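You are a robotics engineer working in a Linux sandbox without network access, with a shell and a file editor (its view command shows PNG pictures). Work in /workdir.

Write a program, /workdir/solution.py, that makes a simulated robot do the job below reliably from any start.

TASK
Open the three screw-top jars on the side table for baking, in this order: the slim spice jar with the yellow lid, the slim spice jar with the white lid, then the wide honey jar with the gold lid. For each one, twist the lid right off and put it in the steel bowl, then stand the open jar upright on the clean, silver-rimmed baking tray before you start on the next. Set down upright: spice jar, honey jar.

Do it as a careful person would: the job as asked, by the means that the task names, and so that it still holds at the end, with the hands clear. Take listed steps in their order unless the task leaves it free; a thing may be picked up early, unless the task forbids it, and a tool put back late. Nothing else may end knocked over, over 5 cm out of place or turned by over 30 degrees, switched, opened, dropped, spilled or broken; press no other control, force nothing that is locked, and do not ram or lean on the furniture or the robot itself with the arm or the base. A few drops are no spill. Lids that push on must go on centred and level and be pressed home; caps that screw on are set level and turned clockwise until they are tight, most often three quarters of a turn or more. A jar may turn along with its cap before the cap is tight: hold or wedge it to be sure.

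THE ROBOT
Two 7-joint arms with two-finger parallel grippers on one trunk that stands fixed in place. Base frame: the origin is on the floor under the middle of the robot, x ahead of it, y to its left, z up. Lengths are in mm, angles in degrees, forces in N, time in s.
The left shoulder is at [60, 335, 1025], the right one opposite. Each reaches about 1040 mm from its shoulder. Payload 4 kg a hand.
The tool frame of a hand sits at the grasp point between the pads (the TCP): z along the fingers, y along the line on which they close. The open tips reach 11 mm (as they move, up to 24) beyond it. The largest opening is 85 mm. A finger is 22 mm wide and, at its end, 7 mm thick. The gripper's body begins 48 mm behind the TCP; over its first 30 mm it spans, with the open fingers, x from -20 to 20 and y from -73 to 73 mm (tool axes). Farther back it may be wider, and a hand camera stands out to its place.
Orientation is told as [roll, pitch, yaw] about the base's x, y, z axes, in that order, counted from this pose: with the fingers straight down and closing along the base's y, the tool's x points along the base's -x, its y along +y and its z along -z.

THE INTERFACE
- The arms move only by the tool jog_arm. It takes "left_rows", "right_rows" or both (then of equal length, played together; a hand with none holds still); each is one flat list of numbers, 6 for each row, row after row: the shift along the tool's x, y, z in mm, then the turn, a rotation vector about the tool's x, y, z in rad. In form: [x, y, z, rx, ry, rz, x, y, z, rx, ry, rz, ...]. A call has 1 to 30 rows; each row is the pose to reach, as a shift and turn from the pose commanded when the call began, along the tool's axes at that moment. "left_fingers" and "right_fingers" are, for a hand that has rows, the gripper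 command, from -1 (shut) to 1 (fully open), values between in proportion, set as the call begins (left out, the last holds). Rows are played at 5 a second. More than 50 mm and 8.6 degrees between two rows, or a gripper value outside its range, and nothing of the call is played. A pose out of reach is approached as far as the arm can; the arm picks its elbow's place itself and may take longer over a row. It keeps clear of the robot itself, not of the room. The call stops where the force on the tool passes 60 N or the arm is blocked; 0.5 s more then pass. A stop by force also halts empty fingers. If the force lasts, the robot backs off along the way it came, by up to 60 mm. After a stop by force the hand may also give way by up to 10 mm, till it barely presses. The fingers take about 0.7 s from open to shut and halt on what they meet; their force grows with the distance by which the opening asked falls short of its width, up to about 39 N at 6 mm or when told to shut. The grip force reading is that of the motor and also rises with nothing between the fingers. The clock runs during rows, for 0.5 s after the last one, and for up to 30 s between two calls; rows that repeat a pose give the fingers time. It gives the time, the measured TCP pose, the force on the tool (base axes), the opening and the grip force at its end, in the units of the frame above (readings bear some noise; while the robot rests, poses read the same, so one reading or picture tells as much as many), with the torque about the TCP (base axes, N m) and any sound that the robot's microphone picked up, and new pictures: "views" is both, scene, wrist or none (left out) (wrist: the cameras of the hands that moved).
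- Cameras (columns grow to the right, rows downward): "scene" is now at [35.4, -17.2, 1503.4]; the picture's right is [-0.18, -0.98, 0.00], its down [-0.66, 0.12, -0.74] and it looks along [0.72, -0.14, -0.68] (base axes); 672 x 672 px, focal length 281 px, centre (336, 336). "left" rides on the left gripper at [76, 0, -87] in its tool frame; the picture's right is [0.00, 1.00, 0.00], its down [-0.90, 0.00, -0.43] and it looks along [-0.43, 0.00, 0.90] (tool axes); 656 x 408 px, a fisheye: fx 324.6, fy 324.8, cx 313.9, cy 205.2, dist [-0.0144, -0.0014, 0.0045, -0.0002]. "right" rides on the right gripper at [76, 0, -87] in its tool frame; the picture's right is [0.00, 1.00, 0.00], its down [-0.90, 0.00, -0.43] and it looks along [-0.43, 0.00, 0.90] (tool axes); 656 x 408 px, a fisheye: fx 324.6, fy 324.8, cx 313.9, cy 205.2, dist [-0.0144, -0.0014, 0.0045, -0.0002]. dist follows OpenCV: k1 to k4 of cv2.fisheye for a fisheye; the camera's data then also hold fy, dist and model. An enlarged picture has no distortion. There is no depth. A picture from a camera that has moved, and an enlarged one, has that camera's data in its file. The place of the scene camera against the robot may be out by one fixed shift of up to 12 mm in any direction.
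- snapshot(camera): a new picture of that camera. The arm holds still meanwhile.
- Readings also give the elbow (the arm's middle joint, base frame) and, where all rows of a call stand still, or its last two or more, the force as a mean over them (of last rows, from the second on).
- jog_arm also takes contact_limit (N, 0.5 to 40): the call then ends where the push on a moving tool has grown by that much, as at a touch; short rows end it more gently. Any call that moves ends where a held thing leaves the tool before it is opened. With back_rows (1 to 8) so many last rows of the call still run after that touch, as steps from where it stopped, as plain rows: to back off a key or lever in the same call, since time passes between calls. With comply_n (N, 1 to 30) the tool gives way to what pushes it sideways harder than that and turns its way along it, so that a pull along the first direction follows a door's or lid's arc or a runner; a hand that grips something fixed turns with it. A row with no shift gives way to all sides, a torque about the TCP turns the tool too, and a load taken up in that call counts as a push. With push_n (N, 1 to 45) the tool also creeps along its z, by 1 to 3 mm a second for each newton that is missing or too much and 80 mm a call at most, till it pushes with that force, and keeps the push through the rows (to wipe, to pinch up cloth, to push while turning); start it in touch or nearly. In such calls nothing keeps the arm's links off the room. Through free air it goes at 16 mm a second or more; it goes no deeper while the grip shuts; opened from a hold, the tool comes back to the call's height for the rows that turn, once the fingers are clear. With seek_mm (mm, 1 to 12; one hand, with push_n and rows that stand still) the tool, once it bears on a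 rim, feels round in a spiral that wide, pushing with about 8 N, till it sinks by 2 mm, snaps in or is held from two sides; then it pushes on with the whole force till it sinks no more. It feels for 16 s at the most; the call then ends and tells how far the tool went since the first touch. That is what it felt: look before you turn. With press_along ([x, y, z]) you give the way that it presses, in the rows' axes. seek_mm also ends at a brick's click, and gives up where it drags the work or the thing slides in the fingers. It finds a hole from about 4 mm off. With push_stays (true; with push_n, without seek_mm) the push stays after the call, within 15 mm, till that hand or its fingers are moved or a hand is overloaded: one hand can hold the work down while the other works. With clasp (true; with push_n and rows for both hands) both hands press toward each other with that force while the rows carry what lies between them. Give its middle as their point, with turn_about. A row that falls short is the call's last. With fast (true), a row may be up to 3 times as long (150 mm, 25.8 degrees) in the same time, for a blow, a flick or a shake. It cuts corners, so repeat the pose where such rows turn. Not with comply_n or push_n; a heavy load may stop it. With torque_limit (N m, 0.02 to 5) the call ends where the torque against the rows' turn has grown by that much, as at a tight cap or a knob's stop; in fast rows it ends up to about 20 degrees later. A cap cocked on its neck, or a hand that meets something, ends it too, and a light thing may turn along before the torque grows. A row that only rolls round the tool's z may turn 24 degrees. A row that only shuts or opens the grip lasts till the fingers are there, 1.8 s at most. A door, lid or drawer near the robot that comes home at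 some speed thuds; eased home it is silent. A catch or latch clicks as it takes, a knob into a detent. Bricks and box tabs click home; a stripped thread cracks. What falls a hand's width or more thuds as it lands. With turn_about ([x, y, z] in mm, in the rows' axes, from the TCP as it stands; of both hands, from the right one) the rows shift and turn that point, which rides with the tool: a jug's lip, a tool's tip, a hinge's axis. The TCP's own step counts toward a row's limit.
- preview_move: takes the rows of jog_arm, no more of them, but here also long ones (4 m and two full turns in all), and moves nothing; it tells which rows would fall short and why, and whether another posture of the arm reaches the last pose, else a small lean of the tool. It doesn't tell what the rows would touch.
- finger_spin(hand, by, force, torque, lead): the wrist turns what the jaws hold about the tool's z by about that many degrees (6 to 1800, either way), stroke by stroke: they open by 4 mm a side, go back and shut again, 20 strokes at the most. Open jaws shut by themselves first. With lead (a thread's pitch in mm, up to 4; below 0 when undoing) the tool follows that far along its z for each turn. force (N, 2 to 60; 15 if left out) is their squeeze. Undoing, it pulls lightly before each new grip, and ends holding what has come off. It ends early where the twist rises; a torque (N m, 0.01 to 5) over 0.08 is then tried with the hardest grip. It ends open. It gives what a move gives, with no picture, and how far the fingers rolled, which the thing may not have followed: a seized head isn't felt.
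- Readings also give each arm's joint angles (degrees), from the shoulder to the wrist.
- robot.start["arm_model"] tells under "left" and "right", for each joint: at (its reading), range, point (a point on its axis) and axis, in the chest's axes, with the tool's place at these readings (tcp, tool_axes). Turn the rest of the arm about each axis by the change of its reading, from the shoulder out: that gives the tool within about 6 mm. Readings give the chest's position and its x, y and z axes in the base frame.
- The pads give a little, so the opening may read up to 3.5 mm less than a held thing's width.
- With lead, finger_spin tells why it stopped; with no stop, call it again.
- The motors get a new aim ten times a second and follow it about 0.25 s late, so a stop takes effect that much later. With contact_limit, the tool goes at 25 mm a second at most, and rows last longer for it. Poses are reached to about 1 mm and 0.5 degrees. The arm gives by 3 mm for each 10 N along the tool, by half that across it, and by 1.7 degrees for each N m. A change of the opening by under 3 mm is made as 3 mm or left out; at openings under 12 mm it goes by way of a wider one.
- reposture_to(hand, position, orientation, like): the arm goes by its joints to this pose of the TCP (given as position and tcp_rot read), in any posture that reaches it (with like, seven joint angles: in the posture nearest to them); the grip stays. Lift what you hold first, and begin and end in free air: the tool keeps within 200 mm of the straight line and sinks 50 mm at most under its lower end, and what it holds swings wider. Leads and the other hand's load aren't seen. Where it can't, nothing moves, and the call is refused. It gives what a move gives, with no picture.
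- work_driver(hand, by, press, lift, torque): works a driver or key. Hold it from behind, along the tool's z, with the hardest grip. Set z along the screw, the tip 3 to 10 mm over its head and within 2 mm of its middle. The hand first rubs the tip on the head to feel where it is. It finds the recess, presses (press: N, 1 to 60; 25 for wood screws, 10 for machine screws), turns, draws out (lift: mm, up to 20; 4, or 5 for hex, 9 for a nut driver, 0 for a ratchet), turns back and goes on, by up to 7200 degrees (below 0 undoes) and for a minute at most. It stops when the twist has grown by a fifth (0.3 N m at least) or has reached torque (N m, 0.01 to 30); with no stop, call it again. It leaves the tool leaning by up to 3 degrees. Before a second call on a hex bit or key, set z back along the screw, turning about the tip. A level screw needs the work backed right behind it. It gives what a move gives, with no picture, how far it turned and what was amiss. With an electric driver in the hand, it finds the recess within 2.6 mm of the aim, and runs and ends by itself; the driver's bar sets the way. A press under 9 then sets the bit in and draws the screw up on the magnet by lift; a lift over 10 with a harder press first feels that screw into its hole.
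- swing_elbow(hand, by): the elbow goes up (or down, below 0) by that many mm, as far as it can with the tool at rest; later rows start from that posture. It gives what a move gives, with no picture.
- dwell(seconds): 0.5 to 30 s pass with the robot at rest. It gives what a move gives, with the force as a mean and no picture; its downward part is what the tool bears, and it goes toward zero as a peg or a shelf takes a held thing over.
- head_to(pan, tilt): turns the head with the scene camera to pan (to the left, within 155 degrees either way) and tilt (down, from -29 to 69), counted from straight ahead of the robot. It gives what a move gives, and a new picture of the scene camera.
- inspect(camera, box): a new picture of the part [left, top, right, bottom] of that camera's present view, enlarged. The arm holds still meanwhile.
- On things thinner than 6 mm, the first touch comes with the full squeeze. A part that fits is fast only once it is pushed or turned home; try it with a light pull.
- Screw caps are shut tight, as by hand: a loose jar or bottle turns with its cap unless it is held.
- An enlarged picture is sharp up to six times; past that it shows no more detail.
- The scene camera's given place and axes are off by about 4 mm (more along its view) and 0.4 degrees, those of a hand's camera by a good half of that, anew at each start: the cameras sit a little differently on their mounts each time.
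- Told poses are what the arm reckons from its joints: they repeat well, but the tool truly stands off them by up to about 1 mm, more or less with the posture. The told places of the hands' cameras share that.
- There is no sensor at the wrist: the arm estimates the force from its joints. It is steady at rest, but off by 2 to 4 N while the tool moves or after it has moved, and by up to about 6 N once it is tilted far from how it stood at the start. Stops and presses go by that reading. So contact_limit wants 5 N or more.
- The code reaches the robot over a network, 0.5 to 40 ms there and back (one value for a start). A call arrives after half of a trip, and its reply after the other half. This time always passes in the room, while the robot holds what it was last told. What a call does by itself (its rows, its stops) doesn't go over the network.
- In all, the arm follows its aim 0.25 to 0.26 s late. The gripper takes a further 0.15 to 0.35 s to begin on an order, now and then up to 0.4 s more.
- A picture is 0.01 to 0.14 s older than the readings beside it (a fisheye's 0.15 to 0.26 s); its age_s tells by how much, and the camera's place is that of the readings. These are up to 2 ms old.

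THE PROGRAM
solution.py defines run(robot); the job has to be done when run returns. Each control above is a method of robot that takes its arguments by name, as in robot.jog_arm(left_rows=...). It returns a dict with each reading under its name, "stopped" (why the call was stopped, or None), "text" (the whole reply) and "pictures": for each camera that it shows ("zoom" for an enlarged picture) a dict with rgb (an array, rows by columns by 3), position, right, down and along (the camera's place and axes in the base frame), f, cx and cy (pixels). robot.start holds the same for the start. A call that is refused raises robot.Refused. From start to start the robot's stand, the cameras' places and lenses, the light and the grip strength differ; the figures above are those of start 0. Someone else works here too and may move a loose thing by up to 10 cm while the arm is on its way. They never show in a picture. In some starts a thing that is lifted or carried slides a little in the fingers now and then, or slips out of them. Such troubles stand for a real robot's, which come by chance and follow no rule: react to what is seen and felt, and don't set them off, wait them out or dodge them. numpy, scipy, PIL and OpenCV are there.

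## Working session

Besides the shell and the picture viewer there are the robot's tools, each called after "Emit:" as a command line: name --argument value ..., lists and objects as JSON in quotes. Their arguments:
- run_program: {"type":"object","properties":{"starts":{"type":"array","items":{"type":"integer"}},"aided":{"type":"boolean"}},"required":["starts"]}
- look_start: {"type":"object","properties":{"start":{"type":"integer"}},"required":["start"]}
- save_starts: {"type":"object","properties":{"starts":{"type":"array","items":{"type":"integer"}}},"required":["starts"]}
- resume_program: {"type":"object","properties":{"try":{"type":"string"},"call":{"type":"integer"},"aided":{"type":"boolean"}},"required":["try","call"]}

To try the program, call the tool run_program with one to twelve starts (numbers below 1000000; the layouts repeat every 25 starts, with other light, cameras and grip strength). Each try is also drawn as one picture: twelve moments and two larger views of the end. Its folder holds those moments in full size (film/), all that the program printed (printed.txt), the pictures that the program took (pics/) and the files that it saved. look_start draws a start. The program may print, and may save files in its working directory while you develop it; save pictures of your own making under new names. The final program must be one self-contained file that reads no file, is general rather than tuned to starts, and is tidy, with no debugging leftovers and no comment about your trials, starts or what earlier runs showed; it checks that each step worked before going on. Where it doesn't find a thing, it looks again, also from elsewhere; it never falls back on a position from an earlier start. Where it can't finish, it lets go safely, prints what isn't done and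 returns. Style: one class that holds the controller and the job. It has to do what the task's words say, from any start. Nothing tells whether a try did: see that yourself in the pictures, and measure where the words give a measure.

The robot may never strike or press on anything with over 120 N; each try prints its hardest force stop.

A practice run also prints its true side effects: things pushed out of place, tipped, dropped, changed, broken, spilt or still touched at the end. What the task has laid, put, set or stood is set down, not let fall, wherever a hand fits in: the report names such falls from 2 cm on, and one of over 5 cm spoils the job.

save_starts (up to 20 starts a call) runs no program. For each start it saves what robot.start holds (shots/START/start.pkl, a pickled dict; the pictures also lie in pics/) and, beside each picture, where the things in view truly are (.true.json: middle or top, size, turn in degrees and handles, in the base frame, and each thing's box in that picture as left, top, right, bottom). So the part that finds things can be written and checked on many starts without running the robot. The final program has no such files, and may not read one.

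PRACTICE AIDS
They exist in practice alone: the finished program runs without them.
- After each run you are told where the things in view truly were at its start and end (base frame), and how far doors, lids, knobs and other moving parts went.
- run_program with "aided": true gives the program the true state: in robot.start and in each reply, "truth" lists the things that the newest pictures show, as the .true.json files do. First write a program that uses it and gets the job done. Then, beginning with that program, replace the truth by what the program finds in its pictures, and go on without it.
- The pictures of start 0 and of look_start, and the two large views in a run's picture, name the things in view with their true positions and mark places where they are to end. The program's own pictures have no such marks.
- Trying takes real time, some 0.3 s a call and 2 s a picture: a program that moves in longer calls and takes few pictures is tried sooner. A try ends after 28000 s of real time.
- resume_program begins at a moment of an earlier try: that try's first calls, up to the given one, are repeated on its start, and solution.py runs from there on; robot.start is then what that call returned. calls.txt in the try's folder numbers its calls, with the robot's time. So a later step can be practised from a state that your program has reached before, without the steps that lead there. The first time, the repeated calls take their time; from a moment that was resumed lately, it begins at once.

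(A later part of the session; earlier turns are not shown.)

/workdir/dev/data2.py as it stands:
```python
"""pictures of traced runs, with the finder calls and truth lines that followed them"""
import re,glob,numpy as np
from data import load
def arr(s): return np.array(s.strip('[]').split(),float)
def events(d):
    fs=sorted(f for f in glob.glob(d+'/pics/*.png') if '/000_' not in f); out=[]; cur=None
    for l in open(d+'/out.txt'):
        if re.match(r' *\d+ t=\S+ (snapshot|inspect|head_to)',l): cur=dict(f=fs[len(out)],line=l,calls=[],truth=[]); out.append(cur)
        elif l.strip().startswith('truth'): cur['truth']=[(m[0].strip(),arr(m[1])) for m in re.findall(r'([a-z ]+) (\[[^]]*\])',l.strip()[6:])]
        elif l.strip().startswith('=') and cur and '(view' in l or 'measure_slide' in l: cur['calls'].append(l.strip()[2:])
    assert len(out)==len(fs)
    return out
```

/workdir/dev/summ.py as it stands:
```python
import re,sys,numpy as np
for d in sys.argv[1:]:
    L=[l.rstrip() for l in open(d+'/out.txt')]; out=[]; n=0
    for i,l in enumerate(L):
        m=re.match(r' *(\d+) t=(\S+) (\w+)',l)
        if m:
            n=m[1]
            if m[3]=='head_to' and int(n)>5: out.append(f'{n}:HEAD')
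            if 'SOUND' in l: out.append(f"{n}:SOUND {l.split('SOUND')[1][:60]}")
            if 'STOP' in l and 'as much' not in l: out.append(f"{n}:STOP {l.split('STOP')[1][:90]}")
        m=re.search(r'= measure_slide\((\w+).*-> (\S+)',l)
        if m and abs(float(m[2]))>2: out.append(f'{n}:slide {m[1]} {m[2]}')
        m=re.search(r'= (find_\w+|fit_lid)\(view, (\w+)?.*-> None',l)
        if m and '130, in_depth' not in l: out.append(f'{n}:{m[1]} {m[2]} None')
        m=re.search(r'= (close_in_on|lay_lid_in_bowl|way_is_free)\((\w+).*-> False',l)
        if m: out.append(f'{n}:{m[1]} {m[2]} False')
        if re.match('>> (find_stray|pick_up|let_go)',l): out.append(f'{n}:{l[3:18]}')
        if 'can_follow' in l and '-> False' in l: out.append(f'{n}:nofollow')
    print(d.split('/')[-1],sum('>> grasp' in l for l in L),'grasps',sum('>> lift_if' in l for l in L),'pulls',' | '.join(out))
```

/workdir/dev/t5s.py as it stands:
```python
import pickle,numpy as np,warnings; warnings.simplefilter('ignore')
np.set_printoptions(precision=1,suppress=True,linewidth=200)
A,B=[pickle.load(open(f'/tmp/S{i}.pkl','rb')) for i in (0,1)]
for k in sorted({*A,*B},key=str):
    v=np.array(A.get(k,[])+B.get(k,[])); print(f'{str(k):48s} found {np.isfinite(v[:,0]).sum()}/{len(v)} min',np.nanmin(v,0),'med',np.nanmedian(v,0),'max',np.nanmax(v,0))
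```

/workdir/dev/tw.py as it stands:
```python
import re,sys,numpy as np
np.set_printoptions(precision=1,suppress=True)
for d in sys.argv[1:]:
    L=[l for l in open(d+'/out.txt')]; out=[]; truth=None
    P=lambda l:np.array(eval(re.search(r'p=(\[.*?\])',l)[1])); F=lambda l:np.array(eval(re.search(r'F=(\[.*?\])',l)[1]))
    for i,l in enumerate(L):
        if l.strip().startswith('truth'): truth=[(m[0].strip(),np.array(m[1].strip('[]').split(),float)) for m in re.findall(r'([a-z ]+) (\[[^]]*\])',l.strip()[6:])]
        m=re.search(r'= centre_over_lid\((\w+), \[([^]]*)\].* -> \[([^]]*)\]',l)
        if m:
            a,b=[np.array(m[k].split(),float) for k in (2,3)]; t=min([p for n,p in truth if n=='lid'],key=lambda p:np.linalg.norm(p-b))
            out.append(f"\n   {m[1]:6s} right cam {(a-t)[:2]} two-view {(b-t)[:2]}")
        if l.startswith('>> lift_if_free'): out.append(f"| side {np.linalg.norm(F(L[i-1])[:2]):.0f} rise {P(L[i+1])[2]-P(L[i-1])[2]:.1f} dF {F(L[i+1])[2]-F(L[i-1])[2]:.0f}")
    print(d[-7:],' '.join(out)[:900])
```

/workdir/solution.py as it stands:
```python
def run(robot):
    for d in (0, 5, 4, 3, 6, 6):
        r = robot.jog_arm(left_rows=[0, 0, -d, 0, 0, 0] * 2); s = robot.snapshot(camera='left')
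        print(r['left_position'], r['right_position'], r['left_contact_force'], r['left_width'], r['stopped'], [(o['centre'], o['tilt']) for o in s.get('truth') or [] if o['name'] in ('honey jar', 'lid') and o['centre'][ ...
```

```bash
cd /workdir; sed -n 480,660p dev/main.py
```

```text
        axes = heading(self.tray[2] + np.array([0, 90]))[:, :2]
        return (TRAY_HALF - np.abs(offsets @ axes.T)).min(-1)

    def ground(self, place):
        """The point at a place on the table, or on the tray where that lies there."""
        return self.above(place, TRAY_FLOOR if self.inside_tray(place) > 0 else 0)

    def look(self, hand):
        view = develop(self.call("snapshot", camera=hand)["pictures"][hand])
        if hand == "left":
            view["position"] -= self.pose(hand)[1] @ self.left_camera_error
        return view

    def turn_head(self, pan):
        self.head_view = develop(self.call("head_to", pan=pan, tilt=50)["pictures"]["scene"])

    def zoom(self, point, half):
        """Enlarged head-camera picture that reaches `half` mm to either side of a point."""
        size = np.array(self.head_view["rgb"].shape[1::-1])
        reach = min(half * pixels_per_mm(self.head_view, point), size.min() / 2)
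        middle = np.clip(project(self.head_view, point), reach, size - reach)
        box = [int(edge) for edge in (*middle - reach, *middle + reach)]
        return develop(self.call("inspect", camera="scene", box=box)["pictures"]["zoom"])

    def search(self, name, find, point, view=None):
        """Finds a thing with the head camera: near a point first, then round about, then with the left camera."""
        found = find(view or self.zoom(point, 320), point)
        for aside in (0, 250, -250):
            if found is None:
                self.turn_head(aside / 12)
                around = point + (0, aside, 0)
                found = find(self.zoom(around, 400), around)
        if found is None and self.table and not self.held["left"]:
            for sideways in (60, -60):
                spot = self.above(point + (-60, sideways, 0), 300)
                spot[:2] += (SHOULDER["left"] - spot)[:2] * max(0, 1 - 620 / distance(spot, SHOULDER["left"]))
                self.move("left", spot, 0, step=45)
                found = find(self.look("left"), point)
                if found is not None:
                    break
            self.rest("left")
        if found is None:
            raise RuntimeError(f"the {name} is nowhere to be seen")
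        return found

    def locate_tray(self, view=None):
        self.tray = self.search("clean tray", lambda v, at: find_tray(v, at, 140), self.above(self.tray, 0), view)

    def locate_jar(self, jar, view=None):
        self.jars[jar] = self.search(jar.name, lambda v, at: find_jar(v, jar, jar not in self.opened, at, 150),
                                     self.ground(self.jars[jar]), view)

    def find_things(self):
        """Finds the bowl, whose size tells the table's height, and then the tray and the jars."""
        ahead = np.array([760.0, 0.0, 700.0])
        self.turn_head(0)
        view = self.zoom(ahead, 480)
        self.bowl = self.search("bowl", lambda v, at: find_bowl(v, at, 380, 100), ahead, view)
        self.table = ahead[2] = self.bowl[2]
        self.tray = self.search("clean tray", lambda v, at: find_tray(v, at, 300), ahead, view)
        for jar in JARS:
            self.jars[jar] = self.search(jar.name, lambda v, at: find_jar(v, jar, True, at, 400), ahead, view)

    def survey(self):
        """Looks, with both hands at rest, where the bowl, the tray and the jars still to be done are now."""
        view = self.zoom(self.above(np.mean([self.bowl, self.tray, *self.jars.values()], axis=0), 0), 480)
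        self.bowl = self.search("bowl", lambda v, at: find_bowl(v, at, 150), self.above(self.bowl, 0), view)
        self.locate_tray(view)
        for jar in JARS:
            if jar not in self.on_tray:
                self.locate_jar(jar, view)
            elif (foot := find_jar(view, jar, False, self.ground(self.jars[jar]), 150)) is not None:
                self.jars[jar] = foot

    # ---- planning

    def clearance(self, hand, poses, opening, ignore=None, load=0):
        """Gap between the things on the table and a hand at poses (x, y, z, yaw), with a jar of radius `load` in it."""
        spheres = hand_spheres(opening)
        if load:
            spheres = np.vstack([spheres, (-25, 0, 0, load + 2), (25, 0, 0, load + 2)])
        centres = poses[..., None, :3] + turned(spheres[:, :3] @ tool_axes(hand_angles(hand, 0)).T, poses[..., 3])
        things = [(self.bowl, BOWL_RADIUS + 3, BOWL_HEIGHT)]
        things += [(place, jar.radius, jar.lid_top + 2) for jar, place in self.jars.items() if jar != ignore]
        gaps = [np.hypot(np.maximum(distance(centres, place) - radius, 0), np.maximum(centres[..., 2] - self.table - top, 0))
                for place, radius, top in things]
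        return (np.min(gaps, axis=0) - spheres[:, 3]).min(-1)

    def choose_path(self, hand, paths, costs, purpose, **hand_shape):
        """Of paths through poses (x, y, z, yaw), a cheap one that the arm can follow well clear of the things."""
        between = np.linspace(paths[:, :-1], paths[:, 1:], 7, axis=2).reshape(len(paths), -1, 4)
        gaps = in_batches(lambda batch: self.clearance(hand, batch, **hand_shape).min(1), between, 500)
        wrists = between[..., :3] - WRIST_BEHIND_TCP * turned(tool_axes(hand_angles(hand, 0)).T[2:], between[..., 3])[..., 0, :]
        stretch = np.linalg.norm(wrists - SHOULDER[hand], axis=-1)[:, 1:]
        usable = (gaps > 0) & (stretch.min(1) > WRIST_RANGE[0]) & (stretch.max(1) < WRIST_RANGE[1])
        ranking = [i for i in np.argsort(costs - 10 * np.minimum(gaps, 22)) if usable[i]]
        for i in ranking[:10] + ranking[10:400:20]:
            if self.can_follow(hand, paths[i]):
                return paths[i]
        raise RuntimeError(f"there is no free way to {purpose}")

    def approach_path(self, jar, yaw):
        foot = self.ground(self.jars[jar])
        return np.array([(*foot - before * heading(yaw) + height * UP, yaw) for before, height in APPROACH])

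    def plan_grasp(self, jar, preferred):
        """Direction from which the right hand can take a jar."""
        yaws = np.arange(-18, 73, 6)
        paths = np.array([self.approach_path(jar, yaw) for yaw in yaws])
        return self.choose_path("right", paths, np.abs(yaws - preferred), f"grip the {jar.name}",
                                opening=2 * jar.radius + 24, ignore=jar)[0, 3]

    def plan_carry(self, jar, goals, costs, purpose):
        """Poses through which the lifted jar gets to one of the goals, with a stop before the tray's rim."""
        start = np.r_[self.pose("right")[0], self.grip_yaw]
        paths, totals = [], []
        for goal, cost in sorted(zip(goals, costs), key=lambda pair: pair[1])[:120]:
            for yaw, (dx, dy) in product((-6, 12, 24, 40, 56), ((0, 0), (0, 70), (0, -70), (70, 0), (-70, 0))):
                end = np.r_[goal[:2], start[2], yaw]
                paths.append((start, (start + end) / 2 + (dx, dy, 0, 0), end))
                totals.append(cost + abs(yaw - GRIP_YAW) + np.hypot(dx, dy) / 2)
        _, via, end = self.choose_path("right", np.array(paths), np.array(totals), purpose,
                                       opening=2 * jar.radius + 20, ignore=jar, load=jar.radius)
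        line = np.vstack([np.linspace(start, via, 25)[1:], np.linspace(via, end, 25)[1:]])
        depth = self.inside_tray(line)
        stops = [np.argmax(depth > -jar.radius - 20) - 1, len(line) - 1]
        if distance(via, (start + end) / 2) > 1:
            stops.append(23)
        return [line[i] for i in sorted(set(stops)) if i > 1]

    def fit_for_twisting(self, jar, places, margin):
        """Whether the left hand reaches a jar at these places, with room for its fingers round the lid."""
        room = [distance(places, place) - other.lid_radius for other, place in self.jars.items() if other != jar]
        return (distance(places, SHOULDER["left"]) < TWIST_RANGE - margin) & (np.min(room, axis=0) > jar.lid_radius + 30 + margin)

    def route_to_work_spot(self, jar):
        """Way to a free spot among the things where the lid can be twisted; empty once the jar is at one."""
        if self.fit_for_twisting(jar, self.jars[jar], 0) and self.grip_yaw <= 42:
            return []
        front = np.median([self.bowl[0]] + [place[0] for other, place in self.jars.items() if other not in self.on_tray])
        spots = grid((front + 10, self.jars[jar][1]), (45, 400), 15)
        spots = spots[self.fit_for_twisting(jar, spots, 15) & (self.inside_tray(spots) < -jar.radius - 25)]
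        if not len(spots):
            raise RuntimeError(f"there is no free spot for opening the {jar.name}")
        return self.plan_carry(jar, spots, distance(spots, self.jars[jar]), f"bring the {jar.name} in reach")

    def route_to_tray(self, jar):
        """Way to a free place on the tray as it lies now; empty once the jar is over one."""
        self.locate_tray()
        if self.inside_tray(self.jars[jar]) > jar.radius + 28:
            return []
        offsets = grid((*jar.tray_place, 0), (150, 300, 0), 15)
        places = self.tray + turned(offsets, self.tray[2])
        inside = self.inside_tray(places) > jar.radius + 38
        return self.plan_carry(jar, places[inside], distance(offsets, jar.tray_place)[inside], f"put the {jar.name} on the tray")

    # ---- jars

    def grasp(self, jar):
        """Takes a jar's body from the side with the right hand."""
        self.grip_yaw = self.plan_grasp(jar, GRIP_YAW)
        for _ in range(ATTEMPTS):
            if self.close_in_on(jar):
                self.set_fingers("right", 0)
                if self.grips("right", jar.radius):
                    self.held["right"] = jar
                    return
            if self.pose("right")[0][2] < self.table + 100:
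                self.withdraw(jar)
            self.rest("right")
            self.survey()
            self.grip_yaw = self.plan_grasp(jar, GRIP_YAW)
        raise RuntimeError(f"the {jar.name} couldn't be gripped")

    def close_in_on(self, jar):
        """Brings the open right hand round a jar, looking on the way. Tells whether the jar stayed as expected."""
        for stage, (step, search, tolerance) in enumerate(((45, 0, 0), (35, 60, 45), (35, 40, 14), (25, 0, 0), (15, 16, 12))):
            *position, yaw = self.approach_path(jar, self.grip_yaw)[stage]
            self.move("right", position, yaw, step, opening=2 * jar.radius + 24)
            if not search:
                continue
```

```bash
cd /workdir/dev; sed -i "s/cam=e\['line'\].split()\[3\]\[:5\]/cam=(e['line'].split()+['scene'])[3][:5]/" t13.py; rm -f /tmp/S0.pkl /tmp/S1.pkl; (time python3 t13.py 0 010 011 >/tmp/a0 2>&1) 2>/tmp/t0 & python3 t13.py 1 010 011 >/tmp/a1 2>&1; wait; cat /tmp/a0 /tmp/a1 /tmp/t0; python3 t5s.py
```

```text
_start1 /025_left.png find_lid(view, yellow, [619.3  98.  777.1], 12) -> None 0.0s old None new [623.  96. 777.] [ 3. -2.]
_start5 /025_left.png find_lid(view, yellow, [618.5  46.2 774.8], 12) -> None 0.0s old None new [622.  44. 775.] [ 1. -3.]
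start19 /063_left.png find_lid(view, yellow, [618.1 227.1 695.9], 55) -> None 0.1s old None new [600. 217. 696.] [1. 2.]
start19 /076_left.png find_lid(view, yellow, [619.9  48.1 688.9], 260) -> None 0.2s old None new [597. 221. 689.] [-2.  6.]
start21 /071_left.png find_lid(view, yellow, [615.8 228.9 695.2], 55) -> None 0.0s old None new [591. 217. 695.] [-5.  1.]
start25 /071_left.png find_lid(view, yellow, [668.3 229.3 696.6], 55) -> None 0.1s old None new [646. 221. 697.] [-1.  2.]
start25 /084_left.png find_lid(view, yellow, [669.8  50.7 689.6], 260) -> None 0.2s old None new [645. 221. 690.] [-2.  2.]
start29 /071_left.png find_lid(view, yellow, [617.6 278.5 696.7], 55) -> None 0.0s old None new [598. 265. 697.] [-0. -1.]
start29 /084_left.png find_lid(view, yellow, [619.5  98.9 689.7], 260) -> [593.7 279.1 689.7 old [593.7 279.1 689.7] new [596. 269. 690.] [-2.  3.]
start10 /025_left.png find_lid(view, yellow, [622.7  97.  774.8], 12) -> None 0.0s old None new [621.  97. 775.] [-0.  0.]
start20 /089_left.png find_lid(view, yellow, [618.3 228.5 696.3], 55) -> None 0.0s old None new [599. 217. 696.] [1. 1.]
start20 256_right.png find_jar(view, honey, True, [ 625.7 -213.   689.4], 16, in_depth=True) old [ 639.3 -214.8  682. ] new [ 621. -211.  689.] [ 1. -1.]
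start20 272_right.png find_jar(view, honey, True, [ 625.9 -212.   689.4], 16, in_depth=True) old [ 638.5 -215.2  682.1] new [ 621. -211.  689.] [ 1. -1.]
start22 /064_left.png find_lid(view, yellow, [618.7 229.7 696.2], 55) -> None 0.0s old None new [599. 215. 696.] [ 0. -3.]
start24 /071_left.png find_lid(view, yellow, [616.5 229.8 696.6], 55) -> None 0.0s old None new [596. 217. 697.] [-3. -3.]
start28 /063_left.png find_lid(view, yellow, [667.6 230.  696.3], 55) -> None 0.0s old None new [646. 218. 696.] [-2. -1.]
start30 /071_left.png find_lid(view, yellow, [616.3 228.3 695.7], 55) -> None 0.0s old None new [599. 218. 696.] [2. 3.]

real	2m5.716s
user	2m3.490s
sys	0m0.566s
('find_jar', 'right', 'honey', 'False', '16')    found 1/1 min [-1.5 -1.1  0. ] med [-1.5 -1.1  0. ] max [-1.5 -1.1  0. ]
('find_jar', 'right', 'honey', 'False', '40')    found 5/5 min [-2.7 -3.9  0. ] med [ 3.9 -0.1  0. ] max [5.3 0.2 0. ]
('find_jar', 'right', 'honey', 'False', '60')    found 1/1 min [7.7 0.2 0. ] med [7.7 0.2 0. ] max [7.7 0.2 0. ]
('find_jar', 'right', 'honey', 'True', '130')    found 59/92 min [  1.1 -23.9   0. ] med [ 6.4 -6.6  0. ] max [44.9  1.   0. ]
('find_jar', 'right', 'honey', 'True', '16')     found 19/19 min [-1.7 -3.6  0. ] med [ 1.8 -1.2  0. ] max [5.1 3.3 0. ]
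('find_jar', 'right', 'honey', 'True', '40')     found 19/19 min [ 2.7 -4.7  0. ] med [ 6. -2.  0.] max [9.8 3.4 0. ]
('find_jar', 'right', 'honey', 'True', '60')     found 19/19 min [ 1.9 -4.8  0. ] med [ 6.3 -1.8  0. ] max [10.   3.5  0. ]
('find_jar', 'right', 'white', 'False', '40')    found 4/4 min [-0.3 -2.7  0. ] med [ 3.  -0.4  0. ] max [6.2 1.6 0. ]
('find_jar', 'right', 'white', 'True', '130')    found 58/60 min [-2.6 -5.3  0. ] med [ 2.4 -2.5  0. ] max [5.7 2.4 0. ]
('find_jar', 'right', 'white', 'True', '16')     found 16/16 min [-2.9 -3.7  0. ] med [ 1.  -0.9  0. ] max [3.3 3.6 0. ]
('find_jar', 'right', 'white', 'True', '40')     found 16/16 min [-3.1 -3.4  0. ] med [ 1.9 -0.7  0. ] max [5.2 4.2 0. ]
('find_jar', 'right', 'white', 'True', '60')     found 16/16 min [-1.1 -3.3  0. ] med [ 3.  -0.1  0. ] max [4.7 4.7 0. ]
('find_jar', 'right', 'yellow', 'False', '16')   found 13/13 min [-2.8 -3.3  0. ] med [ 1.2 -0.5  0. ] max [14.3  3.3  0. ]
('find_jar', 'right', 'yellow', 'False', '40')   found 19/19 min [-2.3 -2.2  0. ] med [4.  0.1 0. ] max [11.9  4.8  0. ]
('find_jar', 'right', 'yellow', 'False', '60')   found 13/13 min [-0.1 -0.   0. ] med [4.9 1.7 0. ] max [13.7  5.5  0. ]
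('find_jar', 'right', 'yellow', 'True', '16')    found 17/17 min [-2.1 -3.8  0. ] med [ 0.8 -1.   0. ] max [3.7 3.9 0. ]
('find_jar', 'right', 'yellow', 'True', '40')    found 17/17 min [ 1.1 -2.9  0. ] med [5.4 0.1 0. ] max [11.4  4.9  0. ]
('find_jar', 'right', 'yellow', 'True', '60')    found 17/17 min [ 2.2 -2.7  0. ] med [5.9 0.7 0. ] max [10.4  4.5  0. ]
('find_jar', 'scene', 'honey', 'False', '150')   found 27/27 min [-10.3 -11.2   0. ] med [ 6.4 -3.6  0. ] max [19.3  5.2  0. ]
('find_jar', 'scene', 'honey', 'True', '150')    found 37/37 min [ -9.3 -11.8   0. ] med [ 4.  -5.1  0. ] max [12.3  4.3  0. ]
('find_jar', 'scene', 'honey', 'True', '400')    found 16/16 min [-10.6 -10.4   0. ] med [ 0.4 -4.2  0. ] max [6.1 5.3 0. ]
('find_jar', 'scene', 'white', 'False', '150')   found 45/45 min [ -7.4 -11.3   0. ] med [ 6.8 -2.7  0. ] max [19.4  5.7  0. ]
('find_jar', 'scene', 'white', 'True', '150')    found 19/19 min [ -8.9 -10.4   0. ] med [ 2.9 -3.7  0. ] max [11.6  4.4  0. ]
('find_jar', 'scene', 'white', 'True', '400')    found 16/16 min [ -9.9 -10.1   0. ] med [-0.5 -3.7  0. ] max [5.1 4.7 0. ]
('find_jar', 'scene', 'yellow', 'False', '150')  found 63/63 min [ -7.9 -10.6   0. ] med [ 6.6 -1.6  0. ] max [19.   7.2  0. ]
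('find_jar', 'scene', 'yellow', 'True', '150')   found 1/1 min [-0.7 -2.9  0. ] med [-0.7 -2.9  0. ] max [-0.7 -2.9  0. ]
('find_jar', 'scene', 'yellow', 'True', '400')   found 16/16 min [-8.2 -9.6  0. ] med [-0.2 -3.3  0. ] max [5.  4.9 0. ]
('find_lid', 'left', 'honey', None, '12')        found 7/8 min [-1.3 -3.4  0. ] med [ 2.8 -1.7  0. ] max [3.6 3.3 0. ]
('find_lid', 'left', 'honey', None, '55')        found 15/15 min [-6.8 -2.5  0. ] med [-3.5  1.5  0. ] max [0.6 5.  0. ]
('find_lid', 'left', 'white', None, '12')        found 8/8 min [-0.9 -2.4  0. ] med [0.6 0.  0. ] max [3.  1.2 0. ]
('find_lid', 'left', 'white', None, '55')        found 16/16 min [-4.9 -2.8  0. ] med [-1.2 -0.   0. ] max [1.2 3.2 0. ]
('find_lid', 'left', 'yellow', None, '10')       found 0/9 min [nan nan  0.] med [nan nan  0.] max [nan nan  0.]
('find_lid', 'left', 'yellow', None, '12')       found 8/8 min [-0.2 -2.8  0. ] med [ 0.6 -0.2  0. ] max [2.8 2.2 0. ]
('find_lid', 'left', 'yellow', None, '260')      found 36/36 min [-6.5 -2.9  0. ] med [-1.6  1.6  0. ] max [1.1 6.9 0. ]
('find_lid', 'left', 'yellow', None, '55')       found 16/16 min [-5.  -3.1  0. ] med [0.1 0.5 0. ] max [2.7 3.2 0. ]
```

```bash
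cd /workdir; cat dev/main.py dev/trace.py > solution.py; python3 -c "import ast;ast.parse(open('solution.py').read())"
```

```text
(no output)
```

Emit:
run_program --starts '[25,20,24,31,32,33,34,35,36,37,38,39]' --aided true

```text
start 25: the program ran to its end; ended at 347 s after 236 calls; force stops 0; side effects: none; picture: runs/014_start25/film.png
truly, at the start (base frame, mm): spice jar middle [670.0, 50.0, 740.0], turned 180.0 degrees; baking tray top [950.0, 0.0, 694.0], turned -90.0 degrees; spice jar middle [670.0, -80.0, 740.0], turned 180.0 degrees; honey jar middle [670.0, -210.0, 738.0], turned 180.0 degrees; lid middle [670.0, -210.0, 782.0], turned 180.0 degrees; lid middle [670.0, -80.0, 784.0], turned 180.0 degrees; lid middle [670.0, 50.0, 784.0], turned 180.0 degrees; steel bowl middle [670.0, 230.0, 720.0], turned 180.0 degrees
truly, at the end (base frame, mm): spice jar middle [929.0, 99.0, 744.0], turned 178.0 degrees; baking tray top [950.0, 0.0, 694.0], turned -90.0 degrees; spice jar middle [930.0, 4.0, 744.0], turned 177.0 degrees; honey jar middle [930.0, -95.0, 742.0], turned -155.0 degrees; lid middle [666.0, 259.0, 718.0], turned -18.0 degrees; steel bowl middle [669.0, 228.0, 720.0], turned -179.0 degrees; lid middle [647.0, 215.0, 706.0], turned 55.0 degrees; lid middle [689.0, 215.0, 706.0], turned 58.0 degrees; floured tray middle [947.0, -564.0, 707.0], turned 180.0 degrees; cooling rack middle [870.0, 500.0, 699.0], turned -92.0 degrees
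truly, parts that move: right low cupboard door turns from 0 (shut) to 108 (open) degrees: 0 at the start, 0 to 0 on the way, 0 at the end
All jars stand open on the tray, their lids lie in the bowl.

start 20: the program ran to its end; ended at 317 s after 212 calls; force stops 0; side effects: none; picture: runs/014_start20/film.png
truly, at the start (base frame, mm): spice jar middle [620.0, 50.0, 740.0], turned 180.0 degrees; baking tray top [900.0, 0.0, 694.0], turned -90.0 degrees; spice jar middle [620.0, -80.0, 740.0], turned 180.0 degrees; honey jar middle [620.0, -210.0, 738.0], turned 180.0 degrees; lid middle [620.0, 50.0, 784.0], turned 180.0 degrees; lid middle [620.0, -210.0, 782.0], turned 180.0 degrees; steel bowl middle [620.0, 230.0, 720.0], turned 180.0 degrees; lid middle [620.0, -80.0, 784.0], turned 180.0 degrees
truly, at the end (base frame, mm): spice jar middle [870.0, 95.0, 744.0], turned 179.0 degrees; baking tray top [900.0, 0.0, 694.0], turned -90.0 degrees; spice jar middle [869.0, -1.0, 744.0], turned -180.0 degrees; honey jar middle [870.0, -114.0, 742.0], turned -153.0 degrees; lid middle [619.0, 262.0, 709.0], turned -9.0 degrees; steel bowl middle [618.0, 232.0, 720.0], turned 179.0 degrees; lid middle [593.0, 219.0, 706.0], turned 54.0 degrees; lid middle [640.0, 216.0, 706.0], turned 63.0 degrees; floured tray middle [897.0, -564.0, 707.0], turned 180.0 degrees; cooling rack middle [820.0, 500.0, 699.0], turned -92.0 degrees
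truly, parts that move: right low cupboard door turns from 0 (shut) to 108 (open) degrees: 0 at the start, 0 to 0 on the way, 0 at the end
All jars stand open on the tray, their lids lie in the bowl.

start 24: the program ran to its end; ended at 317 s after 211 calls; force stops 0; side effects: none; picture: runs/014_start24/film.png
truly, at the start (base frame, mm): spice jar middle [620.0, 50.0, 740.0], turned 180.0 degrees; baking tray top [900.0, 0.0, 694.0], turned -90.0 degrees; spice jar middle [620.0, -80.0, 740.0], turned 180.0 degrees; honey jar middle [620.0, -210.0, 738.0], turned 180.0 degrees; lid middle [620.0, -210.0, 782.0], turned 180.0 degrees; lid middle [620.0, -80.0, 784.0], turned 180.0 degrees; lid middle [620.0, 50.0, 784.0], turned 180.0 degrees; steel bowl middle [620.0, 230.0, 720.0], turned 180.0 degrees
truly, at the end (base frame, mm): spice jar middle [872.0, 94.0, 744.0], turned 180.0 degrees; baking tray top [900.0, 0.0, 694.0], turned -90.0 degrees; spice jar middle [872.0, -2.0, 744.0], turned -180.0 degrees; honey jar middle [870.0, -117.0, 742.0], turned -155.0 degrees; lid middle [618.0, 261.0, 719.0], turned -8.0 degrees; steel bowl middle [619.0, 229.0, 720.0], turned -179.0 degrees; lid middle [596.0, 217.0, 706.0], turned 58.0 degrees; lid middle [640.0, 217.0, 706.0], turned 57.0 degrees; floured tray middle [897.0, -564.0, 707.0], turned -180.0 degrees; cooling rack middle [820.0, 500.0, 699.0], turned -92.0 degrees
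truly, parts that move: right low cupboard door turns from 0 (shut) to 108 (open) degrees: 0 at the start, 0 to 0 on the way, 0 at the end
All jars stand open on the tray, their lids lie in the bowl.

start 31: the program ran to its end; ended at 319 s after 211 calls; force stops 0; side effects: none; picture: runs/014_start31/film.png
truly, at the start (base frame, mm): spice jar middle [670.0, 50.0, 740.0], turned 180.0 degrees; baking tray top [950.0, 0.0, 694.0], turned -90.0 degrees; spice jar middle [670.0, -80.0, 740.0], turned 180.0 degrees; honey jar middle [670.0, -210.0, 738.0], turned 180.0 degrees; lid middle [670.0, -210.0, 782.0], turned 180.0 degrees; lid middle [670.0, 50.0, 784.0], turned 180.0 degrees; lid middle [670.0, -80.0, 784.0], turned 180.0 degrees; steel bowl middle [670.0, 230.0, 720.0], turned 180.0 degrees
truly, at the end (base frame, mm): spice jar middle [943.0, 94.0, 744.0], turned 179.0 degrees; baking tray top [950.0, 0.0, 694.0], turned -90.0 degrees; spice jar middle [944.0, 0.0, 744.0], turned 179.0 degrees; honey jar middle [943.0, -102.0, 742.0], turned -172.0 degrees; lid middle [671.0, 260.0, 718.0], turned -41.0 degrees; steel bowl middle [670.0, 228.0, 720.0], turned -180.0 degrees; lid middle [648.0, 216.0, 706.0], turned 58.0 degrees; lid middle [692.0, 215.0, 706.0], turned 56.0 degrees; floured tray middle [947.0, -564.0, 707.0], turned 180.0 degrees; cooling rack middle [870.0, 500.0, 699.0], turned -92.0 degrees
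truly, parts that move: right low cupboard door turns from 0 (shut) to 108 (open) degrees: 0 at the start, 0 to 0 on the way, 0 at the end
All jars stand open on the tray, their lids lie in the bowl.

start 32: the program ran to its end; ended at 312 s after 202 calls; force stops 0; side effects: none; picture: runs/014_start32/film.png
truly, at the start (base frame, mm): spice jar middle [620.0, 100.0, 740.0], turned 180.0 degrees; baking tray top [900.0, 50.0, 694.0], turned -90.0 degrees; spice jar middle [620.0, -30.0, 740.0], turned 180.0 degrees; honey jar middle [620.0, -160.0, 738.0], turned 180.0 degrees; lid middle [620.0, -160.0, 782.0], turned 180.0 degrees; lid middle [620.0, -30.0, 784.0], turned 180.0 degrees; steel bowl middle [620.0, 280.0, 720.0], turned 180.0 degrees; lid middle [620.0, 100.0, 784.0], turned 180.0 degrees
truly, at the end (base frame, mm): spice jar middle [898.0, 151.0, 744.0], turned 178.0 degrees; baking tray top [900.0, 50.0, 694.0], turned -90.0 degrees; spice jar middle [900.0, 56.0, 744.0], turned 178.0 degrees; honey jar middle [898.0, -44.0, 742.0], turned -170.0 degrees; lid middle [622.0, 311.0, 719.0], turned -22.0 degrees; steel bowl middle [621.0, 279.0, 720.0], turned 179.0 degrees; lid middle [603.0, 267.0, 706.0], turned 56.0 degrees; lid middle [643.0, 268.0, 706.0], turned 55.0 degrees; floured tray middle [897.0, -514.0, 707.0], turned -180.0 degrees; cooling rack middle [820.0, 550.0, 699.0], turned -92.0 degrees
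truly, parts that move: right low cupboard door turns from 0 (shut) to 108 (open) degrees: 0 at the start, 0 to 0 on the way, 0 at the end
All jars stand open on the tray, their lids lie in the bowl.

start 33: the program ran to its end; ended at 314 s after 211 calls; force stops 0; side effects: none; picture: runs/014_start33/film.png
truly, at the start (base frame, mm): spice jar middle [620.0, 50.0, 740.0], turned 180.0 degrees; baking tray top [900.0, 0.0, 694.0], turned -90.0 degrees; spice jar middle [620.0, -80.0, 740.0], turned 180.0 degrees; honey jar middle [620.0, -210.0, 738.0], turned 180.0 degrees; lid middle [620.0, -210.0, 782.0], turned 180.0 degrees; lid middle [620.0, -80.0, 784.0], turned 180.0 degrees; lid middle [620.0, 50.0, 784.0], turned 180.0 degrees; steel bowl middle [620.0, 230.0, 720.0], turned 180.0 degrees
truly, at the end (base frame, mm): spice jar middle [876.0, 105.0, 744.0], turned 179.0 degrees; baking tray top [900.0, 0.0, 694.0], turned -90.0 degrees; spice jar middle [879.0, 11.0, 744.0], turned 180.0 degrees; honey jar middle [877.0, -91.0, 742.0], turned -154.0 degrees; lid middle [620.0, 259.0, 710.0], turned -11.0 degrees; steel bowl middle [619.0, 229.0, 720.0], turned -179.0 degrees; lid middle [597.0, 215.0, 706.0], turned 59.0 degrees; lid middle [641.0, 215.0, 706.0], turned 53.0 degrees; floured tray middle [897.0, -564.0, 707.0], turned -180.0 degrees; cooling rack middle [820.0, 500.0, 699.0], turned -92.0 degrees
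truly, parts that move: right low cupboard door turns from 0 (shut) to 108 (open) degrees: 0 at the start, 0 to 0 on the way, 0 at the end
All jars stand open on the tray, their lids lie in the bowl.

start 34: the program ran to its end; ended at 320 s after 211 calls; force stops 0; side effects: none; picture: runs/014_start34/film.png
truly, at the start (base frame, mm): spice jar middle [670.0, 50.0, 740.0], turned 180.0 degrees; baking tray top [950.0, 0.0, 694.0], turned -90.0 degrees; spice jar middle [670.0, -80.0, 740.0], turned 180.0 degrees; honey jar middle [670.0, -210.0, 738.0], turned 180.0 degrees; lid middle [670.0, -210.0, 782.0], turned 180.0 degrees; lid middle [670.0, -80.0, 784.0], turned 180.0 degrees; lid middle [670.0, 50.0, 784.0], turned 180.0 degrees; steel bowl middle [670.0, 230.0, 720.0], turned 180.0 degrees
truly, at the end (base frame, mm): spice jar middle [917.0, 100.0, 744.0], turned 178.0 degrees; baking tray top [950.0, 0.0, 694.0], turned -90.0 degrees; spice jar middle [917.0, 6.0, 744.0], turned 179.0 degrees; honey jar middle [916.0, -95.0, 742.0], turned -169.0 degrees; lid middle [670.0, 260.0, 710.0], turned -20.0 degrees; steel bowl middle [670.0, 230.0, 720.0], turned -179.0 degrees; lid middle [646.0, 216.0, 706.0], turned 57.0 degrees; lid middle [692.0, 216.0, 706.0], turned 58.0 degrees; floured tray middle [947.0, -564.0, 707.0], turned 180.0 degrees; cooling rack middle [870.0, 500.0, 699.0], turned -92.0 degrees
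truly, parts that move: right low cupboard door turns from 0 (shut) to 108 (open) degrees: 0 at the start, 0 to 0 on the way, 0 at the end
All jars stand open on the tray, their lids lie in the bowl.

start 35: the program ran to its end; ended at 309 s after 202 calls; force stops 0; side effects: none; picture: runs/014_start35/film.png
truly, at the start (base frame, mm): spice jar middle [620.0, 100.0, 740.0], turned 180.0 degrees; baking tray top [900.0, 50.0, 694.0], turned -90.0 degrees; spice jar middle [620.0, -30.0, 740.0], turned 180.0 degrees; honey jar middle [620.0, -160.0, 738.0], turned 180.0 degrees; lid middle [620.0, -160.0, 782.0], turned 180.0 degrees; lid middle [620.0, -30.0, 784.0], turned 180.0 degrees; lid middle [620.0, 100.0, 784.0], turned 180.0 degrees; steel bowl middle [620.0, 280.0, 720.0], turned 180.0 degrees
truly, at the end (base frame, mm): spice jar middle [874.0, 148.0, 744.0], turned 179.0 degrees; spice jar middle [874.0, 53.0, 744.0], turned 178.0 degrees; honey jar middle [875.0, -46.0, 742.0], turned -151.0 degrees; lid middle [619.0, 313.0, 709.0], turned -14.0 degrees; steel bowl middle [621.0, 284.0, 720.0], turned -179.0 degrees; lid middle [597.0, 269.0, 706.0], turned 57.0 degrees; lid middle [645.0, 271.0, 706.0], turned 60.0 degrees; floured tray middle [897.0, -514.0, 707.0], turned -180.0 degrees; cooling rack middle [820.0, 550.0, 699.0], turned -92.0 degrees
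truly, parts that move: right low cupboard door turns from 0 (shut) to 108 (open) degrees: 0 at the start, 0 to 0 on the way, 0 at the end
All jars stand open on the tray, their lids lie in the bowl.

start 36: the program ran to its end; ended at 314 s after 211 calls; force stops 0; side effects: none; picture: runs/014_start36/film.png
truly, at the start (base frame, mm): spice jar middle [620.0, 50.0, 740.0], turned 180.0 degrees; baking tray top [900.0, 0.0, 694.0], turned -90.0 degrees; spice jar middle [620.0, -80.0, 740.0], turned 180.0 degrees; honey jar middle [620.0, -210.0, 738.0], turned 180.0 degrees; lid middle [620.0, -210.0, 782.0], turned 180.0 degrees; lid middle [620.0, -80.0, 784.0], turned 180.0 degrees; lid middle [620.0, 50.0, 784.0], turned 180.0 degrees; steel bowl middle [620.0, 230.0, 720.0], turned 180.0 degrees
truly, at the end (base frame, mm): spice jar middle [889.0, 112.0, 744.0], turned 179.0 degrees; baking tray top [900.0, 0.0, 694.0], turned -90.0 degrees; spice jar middle [890.0, 9.0, 744.0], turned 179.0 degrees; honey jar middle [887.0, -97.0, 742.0], turned -162.0 degrees; lid middle [622.0, 260.0, 719.0], turned -13.0 degrees; steel bowl middle [621.0, 229.0, 720.0], turned 179.0 degrees; lid middle [600.0, 217.0, 706.0], turned 57.0 degrees; lid middle [644.0, 217.0, 706.0], turned 57.0 degrees; floured tray middle [897.0, -564.0, 707.0], turned -180.0 degrees; cooling rack middle [820.0, 500.0, 699.0], turned -92.0 degrees
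truly, parts that move: right low cupboard door turns from 0 (shut) to 108 (open) degrees: 0 at the start, 0 to 0 on the way, 0 at the end
All jars stand open on the tray, their lids lie in the bowl.

start 37: the program ran to its end; ended at 356 s after 247 calls; force stops 0; side effects: none; picture: runs/014_start37/film.png
truly, at the start (base frame, mm): spice jar middle [670.0, 50.0, 740.0], turned 180.0 degrees; baking tray top [950.0, 0.0, 694.0], turned -90.0 degrees; spice jar middle [670.0, -80.0, 740.0], turned 180.0 degrees; honey jar middle [670.0, -210.0, 738.0], turned 180.0 degrees; lid middle [670.0, -210.0, 782.0], turned 180.0 degrees; lid middle [670.0, -80.0, 784.0], turned 180.0 degrees; lid middle [670.0, 50.0, 784.0], turned 180.0 degrees; steel bowl middle [670.0, 230.0, 720.0], turned 180.0 degrees
truly, at the end (base frame, mm): spice jar middle [937.0, 103.0, 744.0], turned 179.0 degrees; baking tray top [950.0, 0.0, 694.0], turned -90.0 degrees; spice jar middle [953.0, 7.0, 744.0], turned 178.0 degrees; honey jar middle [949.0, -93.0, 742.0], turned 179.0 degrees; lid middle [672.0, 263.0, 710.0], turned -33.0 degrees; steel bowl middle [671.0, 232.0, 720.0], turned -179.0 degrees; lid middle [648.0, 219.0, 706.0], turned 56.0 degrees; lid middle [696.0, 220.0, 706.0], turned 56.0 degrees; floured tray middle [947.0, -564.0, 707.0], turned 180.0 degrees; cooling rack middle [870.0, 500.0, 699.0], turned -92.0 degrees
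truly, parts that move: right low cupboard door turns from 0 (shut) to 108 (open) degrees: 0 at the start, 0 to 0 on the way, 0 at the end
All jars stand open on the tray, their lids lie in the bowl.

start 38: the program ran to its end; ended at 319 s after 202 calls; force stops 0; side effects: none; picture: runs/014_start38/film.png
truly, at the start (base frame, mm): spice jar middle [620.0, 100.0, 740.0], turned 180.0 degrees; baking tray top [900.0, 50.0, 694.0], turned -90.0 degrees; spice jar middle [620.0, -30.0, 740.0], turned 180.0 degrees; honey jar middle [620.0, -160.0, 738.0], turned 180.0 degrees; lid middle [620.0, -160.0, 782.0], turned 180.0 degrees; lid middle [620.0, 100.0, 784.0], turned 180.0 degrees; lid middle [620.0, -30.0, 784.0], turned 180.0 degrees; steel bowl middle [620.0, 280.0, 720.0], turned 180.0 degrees
truly, at the end (base frame, mm): spice jar middle [866.0, 153.0, 744.0], turned 177.0 degrees; spice jar middle [868.0, 53.0, 744.0], turned 178.0 degrees; honey jar middle [866.0, -47.0, 742.0], turned -162.0 degrees; lid middle [624.0, 307.0, 709.0], turned -14.0 degrees; steel bowl middle [621.0, 280.0, 720.0], turned 176.0 degrees; lid middle [597.0, 265.0, 706.0], turned 50.0 degrees; lid middle [645.0, 262.0, 706.0], turned 51.0 degrees; floured tray middle [897.0, -514.0, 707.0], turned 180.0 degrees; cooling rack middle [820.0, 550.0, 699.0], turned -92.0 degrees
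truly, parts that move: right low cupboard door turns from 0 (shut) to 108 (open) degrees: 0 at the start, 0 to 0 on the way, 0 at the end
All jars stand open on the tray, their lids lie in the bowl.

start 39: the program ran to its end; ended at 111 s after 64 calls; force stops 0; side effects: none; picture: runs/014_start39/film.png
truly, at the start (base frame, mm): spice jar middle [620.0, 50.0, 740.0], turned 180.0 degrees; baking tray top [900.0, 0.0, 694.0], turned -90.0 degrees; spice jar middle [620.0, -80.0, 740.0], turned 180.0 degrees; honey jar middle [620.0, -210.0, 738.0], turned 180.0 degrees; lid middle [620.0, -210.0, 782.0], turned 180.0 degrees; lid middle [620.0, -80.0, 784.0], turned 180.0 degrees; lid middle [620.0, 50.0, 784.0], turned 180.0 degrees; steel bowl middle [620.0, 230.0, 720.0], turned 180.0 degrees
truly, at the end (base frame, mm): spice jar middle [622.0, 50.0, 740.0], turned 177.0 degrees; baking tray top [900.0, 0.0, 694.0], turned -90.0 degrees; spice jar middle [620.0, -80.0, 740.0], turned 180.0 degrees; honey jar middle [620.0, -210.0, 738.0], turned 180.0 degrees; lid middle [620.0, -210.0, 782.0], turned 180.0 degrees; lid middle [620.0, -80.0, 784.0], turned 180.0 degrees; steel bowl middle [620.0, 229.0, 720.0], turned -180.0 degrees; lid middle [601.0, 216.0, 706.0], turned 57.0 degrees; floured tray middle [897.0, -564.0, 707.0], turned 180.0 degrees; cooling rack middle [820.0, 500.0, 699.0], turned -92.0 degrees
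truly, parts that move: right low cupboard door turns from 0 (shut) to 108 (open) degrees: 0 at the start, 0 to 0 on the way, 0 at the end
Stopped: the right hand can't reach [623.  49. 777.]
Not done: stand the spice jar with the yellow lid on the tray; open the spice jar with the white lid; put the lid of the spice jar with the white lid in the bowl; stand the spice jar with the white lid on the tray; open the honey jar; put the lid of the honey jar in the bowl; stand the honey jar on the tray
```

```bash
cd /workdir; python3 dev/summ.py runs/014*; tail -22 runs/014_start39/out.txt | cut -c1-260
```

```text
014_start20 3 grasps 3 pulls 190:slide honey 6.0 | 192:slide honey 7.0
014_start24 3 grasps 3 pulls 
014_start25 4 grasps 3 pulls 54:slide yellow 8.0 | 143:slide white 5.0 | 145:slide white 5.0
014_start31 3 grasps 3 pulls 174:find_bowl None None
014_start32 3 grasps 3 pulls 
014_start33 3 grasps 3 pulls 
014_start34 3 grasps 3 pulls 174:find_bowl None None
014_start35 3 grasps 3 pulls 
014_start36 3 grasps 3 pulls 
014_start37 5 grasps 3 pulls 77:slide white 20.0 | 165:slide honey 24.0 | 207:find_bowl None None
014_start38 3 grasps 3 pulls 54:slide yellow 5.0 | 56:slide yellow 5.0
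014_start39 1 grasps 1 pulls 53:let_go()
 48 t=93.2 jog_arm left p=[560.4, 399.4, 1001.4] r=[0.0, 0.0, -180.0] F=[1.1, 1.7, 1.1] w=47.5 q=[-24, 32, -28, 76, 15, 76, -4]
>> put_on_tray(yellow)
>> carry(yellow, 42, fn)
 49 t=93.2 snapshot right
       truth spice jar [620.  49. 740.] 0; baking tray [900.   0. 694.] ; spice jar [620. -80. 740.] 0; honey jar [ 620. -210.  738.] 0; lid [620. -80. 784.] 0; lid [601. 216. 706.] 0; steel bowl [620. 229. 720.] 0; lid [ 620. -210.  782.] 0; baking tray [900.
 50 t=95.0 jog_arm right p=[625.6, 50.1, 783.0] r=[-0.4, 78.4, -168.4] F=[3.1, 0.5, 0.4] w=33.2 q=[30, 77, -27, 105, -27, -90, 23]
 51 t=95.9 jog_arm right p=[625.3, 49.8, 783.2] r=[-1.2, 78.9, -169.3] F=[5.4, 1.2, 6.8] w=33.2 q=[31, 77, -27, 105, -27, -91, 23]
 52 t=96.8 jog_arm right p=[625.4, 49.8, 783.1] r=[-1.1, 78.7, -169.0] F=[5.9, 2.0, 15.4] w=33.5 q=[30, 77, -27, 105, -27, -90, 23]
 53 t=97.7 jog_arm right p=[625.4, 50.3, 783.0] r=[0.6, 78.4, -167.7] F=[6.8, 0.7, 22.1] w=33.5 q=[31, 77, -27, 105, -28, -90, 24]
>> let_go()
 54 t=99.0 jog_arm left p=[559.9, 399.0, 1001.5] r=[0.0, 0.1, 180.0] F=[1.1, 0.8, 1.0] w=61.6 q=[-24, 32, -28, 76, 15, 76, -4]
 55 t=99.9 jog_arm left p=[559.6, 400.4, 999.5] r=[0.0, 0.0, 180.0] F=[1.1, 0.4, 0.2] w=61.6 q=[-24, 32, -28, 76, 15, 76, -4]
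>> stand_down(yellow)
 56 t=101.0 dwell 
 57 t=102.0 jog_arm right p=[625.7, 50.3, 784.5] r=[1.0, 78.1, -167.2] F=[1.6, 0.2, -1.3] w=33.2 q=[30, 76, -27, 105, -28, -90, 24] STOP stopped in row 3 (right hand): the force on the tool changed by as much as was asked; the commanded pose now lies on the ro
 58 t=103.1 jog_arm right p=[625.9, 50.4, 784.5] r=[0.9, 78.0, -167.3] F=[0.9, 1.0, -2.5] w=33.2 q=[30, 76, -27, 105, -28, -90, 24] STOP stopped in row 3 (right hand): the force on the tool changed by as much as was asked; the commanded pose now lies on the ro
>> withdraw(yellow)
 59 t=104.2 jog_arm right p=[625.1, 50.3, 784.2] r=[0.9, 77.9, -167.3] F=[2.0, 0.9, -3.3] w=66.7 q=[30, 76, -27, 105, -28, -90, 24]
 60 t=105.7 jog_arm right p=[557.4, 36.3, 803.8] r=[0.9, 77.9, -167.3] F=[2.5, -0.6, -1.2] w=66.7 q=[34, 75, -30, 116, -33, -101, 20]
 61 t=107.0 jog_arm right p=[527.6, 29.6, 904.4] r=[1.0, 77.9, -167.2] F=[2.2, -0.7, -1.5] w=66.7 q=[33, 61, -38, 125, -42, -100, 24]
 62 t=108.3 jog_arm right p=[615.3, 47.7, 934.4] r=[0.9, 78.0, -167.3] F=[2.3, 0.6, -1.5] w=66.7 q=[26, 57, -37, 113, -38, -84, 34]
 63 t=110.9 jog_arm right p=[679.7, -340.1, 899.4] r=[0.3, 77.9, -149.6] F=[2.9, 0.9, -2.8] w=66.7 q=[-52, 64, -40, 115, 57, -44, 13]
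```

```bash
cd /workdir; python3 dev/tw.py runs/014* | cut -c1-200
```

```text
start20 
   yellow right cam [ 0.7 -0.4] two-view [-0.7  0.2] | side 2 rise 12.7 dF 0 
   white  right cam [-0.7  0.7] two-view [-0.4 -0.1] | side 1 rise 11.6 dF -0 
   honey  right cam [1.1 1.1] two-view [-0.3 -0.6] | side 0 rise 11.7 dF 0
start24 
   yellow right cam [2.7 0.5] two-view [-1.2  0.8] | side 1 rise 12.1 dF -1 
   white  right cam [2.3 0.7] two-view [0.  0.1] | side 1 rise 12.0 dF -1 
   honey  right cam [4.4 0.9] two-view [-0.1  0.3] | side 2 rise 11.4 dF -1
start25 
   yellow right cam [-1.2 -1.6] two-view [ 0.2 -0.2] | side 1 rise 11.7 dF -1 
   white  right cam [-2.7 -0.7] two-view [-0.1 -0.8] | side 1 rise 12.1 dF -0 
   honey  right cam [0. 0.] two-view [-0.3 -2.1] | side 2 rise 11.8 dF -2
start31 
   yellow right cam [-0.5 -0.4] two-view [0.3 0.5] | side 1 rise 12.8 dF -1 
   white  right cam [-0.6 -1.7] two-view [ 0.1 -0.2] | side 1 rise 11.5 dF 1 
   honey  right cam [ 0.1 -0.7] two-view [ 0.7 -0.5] | side 1 rise 11.9 dF 0
start32 
   yellow right cam [1.8 1.3] two-view [1.2 0.1] | side 1 rise 12.0 dF 2 
   white  right cam [2.3 1.2] two-view [0.4 0.3] | side 4 rise 13.0 dF -2 
   honey  right cam [2.4 0.8] two-view [ 0.1 -0.6] | side 1 rise 11.2 dF 2
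start33 
   yellow right cam [2.9 0.2] two-view [-0.1  0.3] | side 2 rise 12.3 dF 0 
   white  right cam [2.5 0.2] two-view [ 0.5 -0.5] | side 1 rise 11.2 dF -1 
   honey  right cam [4.1 0.1] two-view [ 0.2 -0.7] | side 1 rise 11.6 dF 0
start34 
   yellow right cam [-1.5 -0.2] two-view [0.5 0.1] | side 4 rise 12.2 dF -0 
   white  right cam [-3.4  0. ] two-view [-1.  -0.1] | side 2 rise 12.4 dF -3 
   honey  right cam [-0.7  1. ] two-view [ 0.4 -0.5] | side 4 rise 11.8 dF -4
start35 
   yellow right cam [ 0.  -0.9] two-view [ 0.1 -0.3] | side 1 rise 11.7 dF -1 
   white  right cam [-1.1 -0.5] two-view [-0.6 -0.4] | side 0 rise 11.8 dF -0 
   honey  right cam [0.4 0. ] two-view [-0.1 -0.1] | side 1 rise 11.9 dF -2
start36 
   yellow right cam [1.  0.2] two-view [-0.7 -0.1] | side 1 rise 12.0 dF -0 
   white  right cam [ 0.9 -0.2] two-view [ 0.1 -0.1] | side 1 rise 12.6 dF 0 
   honey  right cam [3.  1.1] two-view [-1.2  0.2] | side 1 rise 11.7 dF -0
start37 
   yellow right cam [1. 0.] two-view [-0.2  0.7] | side 1 rise 12.2 dF -1 
   white  right cam [0.4 1. ] two-view [0.4 1.4] | side 2 rise 12.6 dF -2 
   honey  right cam [2.1 0.9] two-view [-0.5  0.5] | side 1 rise 11.9 dF -1
start38 
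   yellow right cam [-0.2 -0.3] two-view [-0.3  0.4] | side 1 rise 12.1 dF 2 
   white  right cam [ 1.  -1.9] two-view [ 1.  -0.3] | side 0 rise 12.0 dF -2 
   honey  right cam [ 2.2 -1.3] two-view [ 0.6 -1.3] | side 3 rise 11.4 dF -3
start39 
   yellow right cam [3.5 0.6] two-view [-0.3  0.5] | side 2 rise 12.1 dF 1
```

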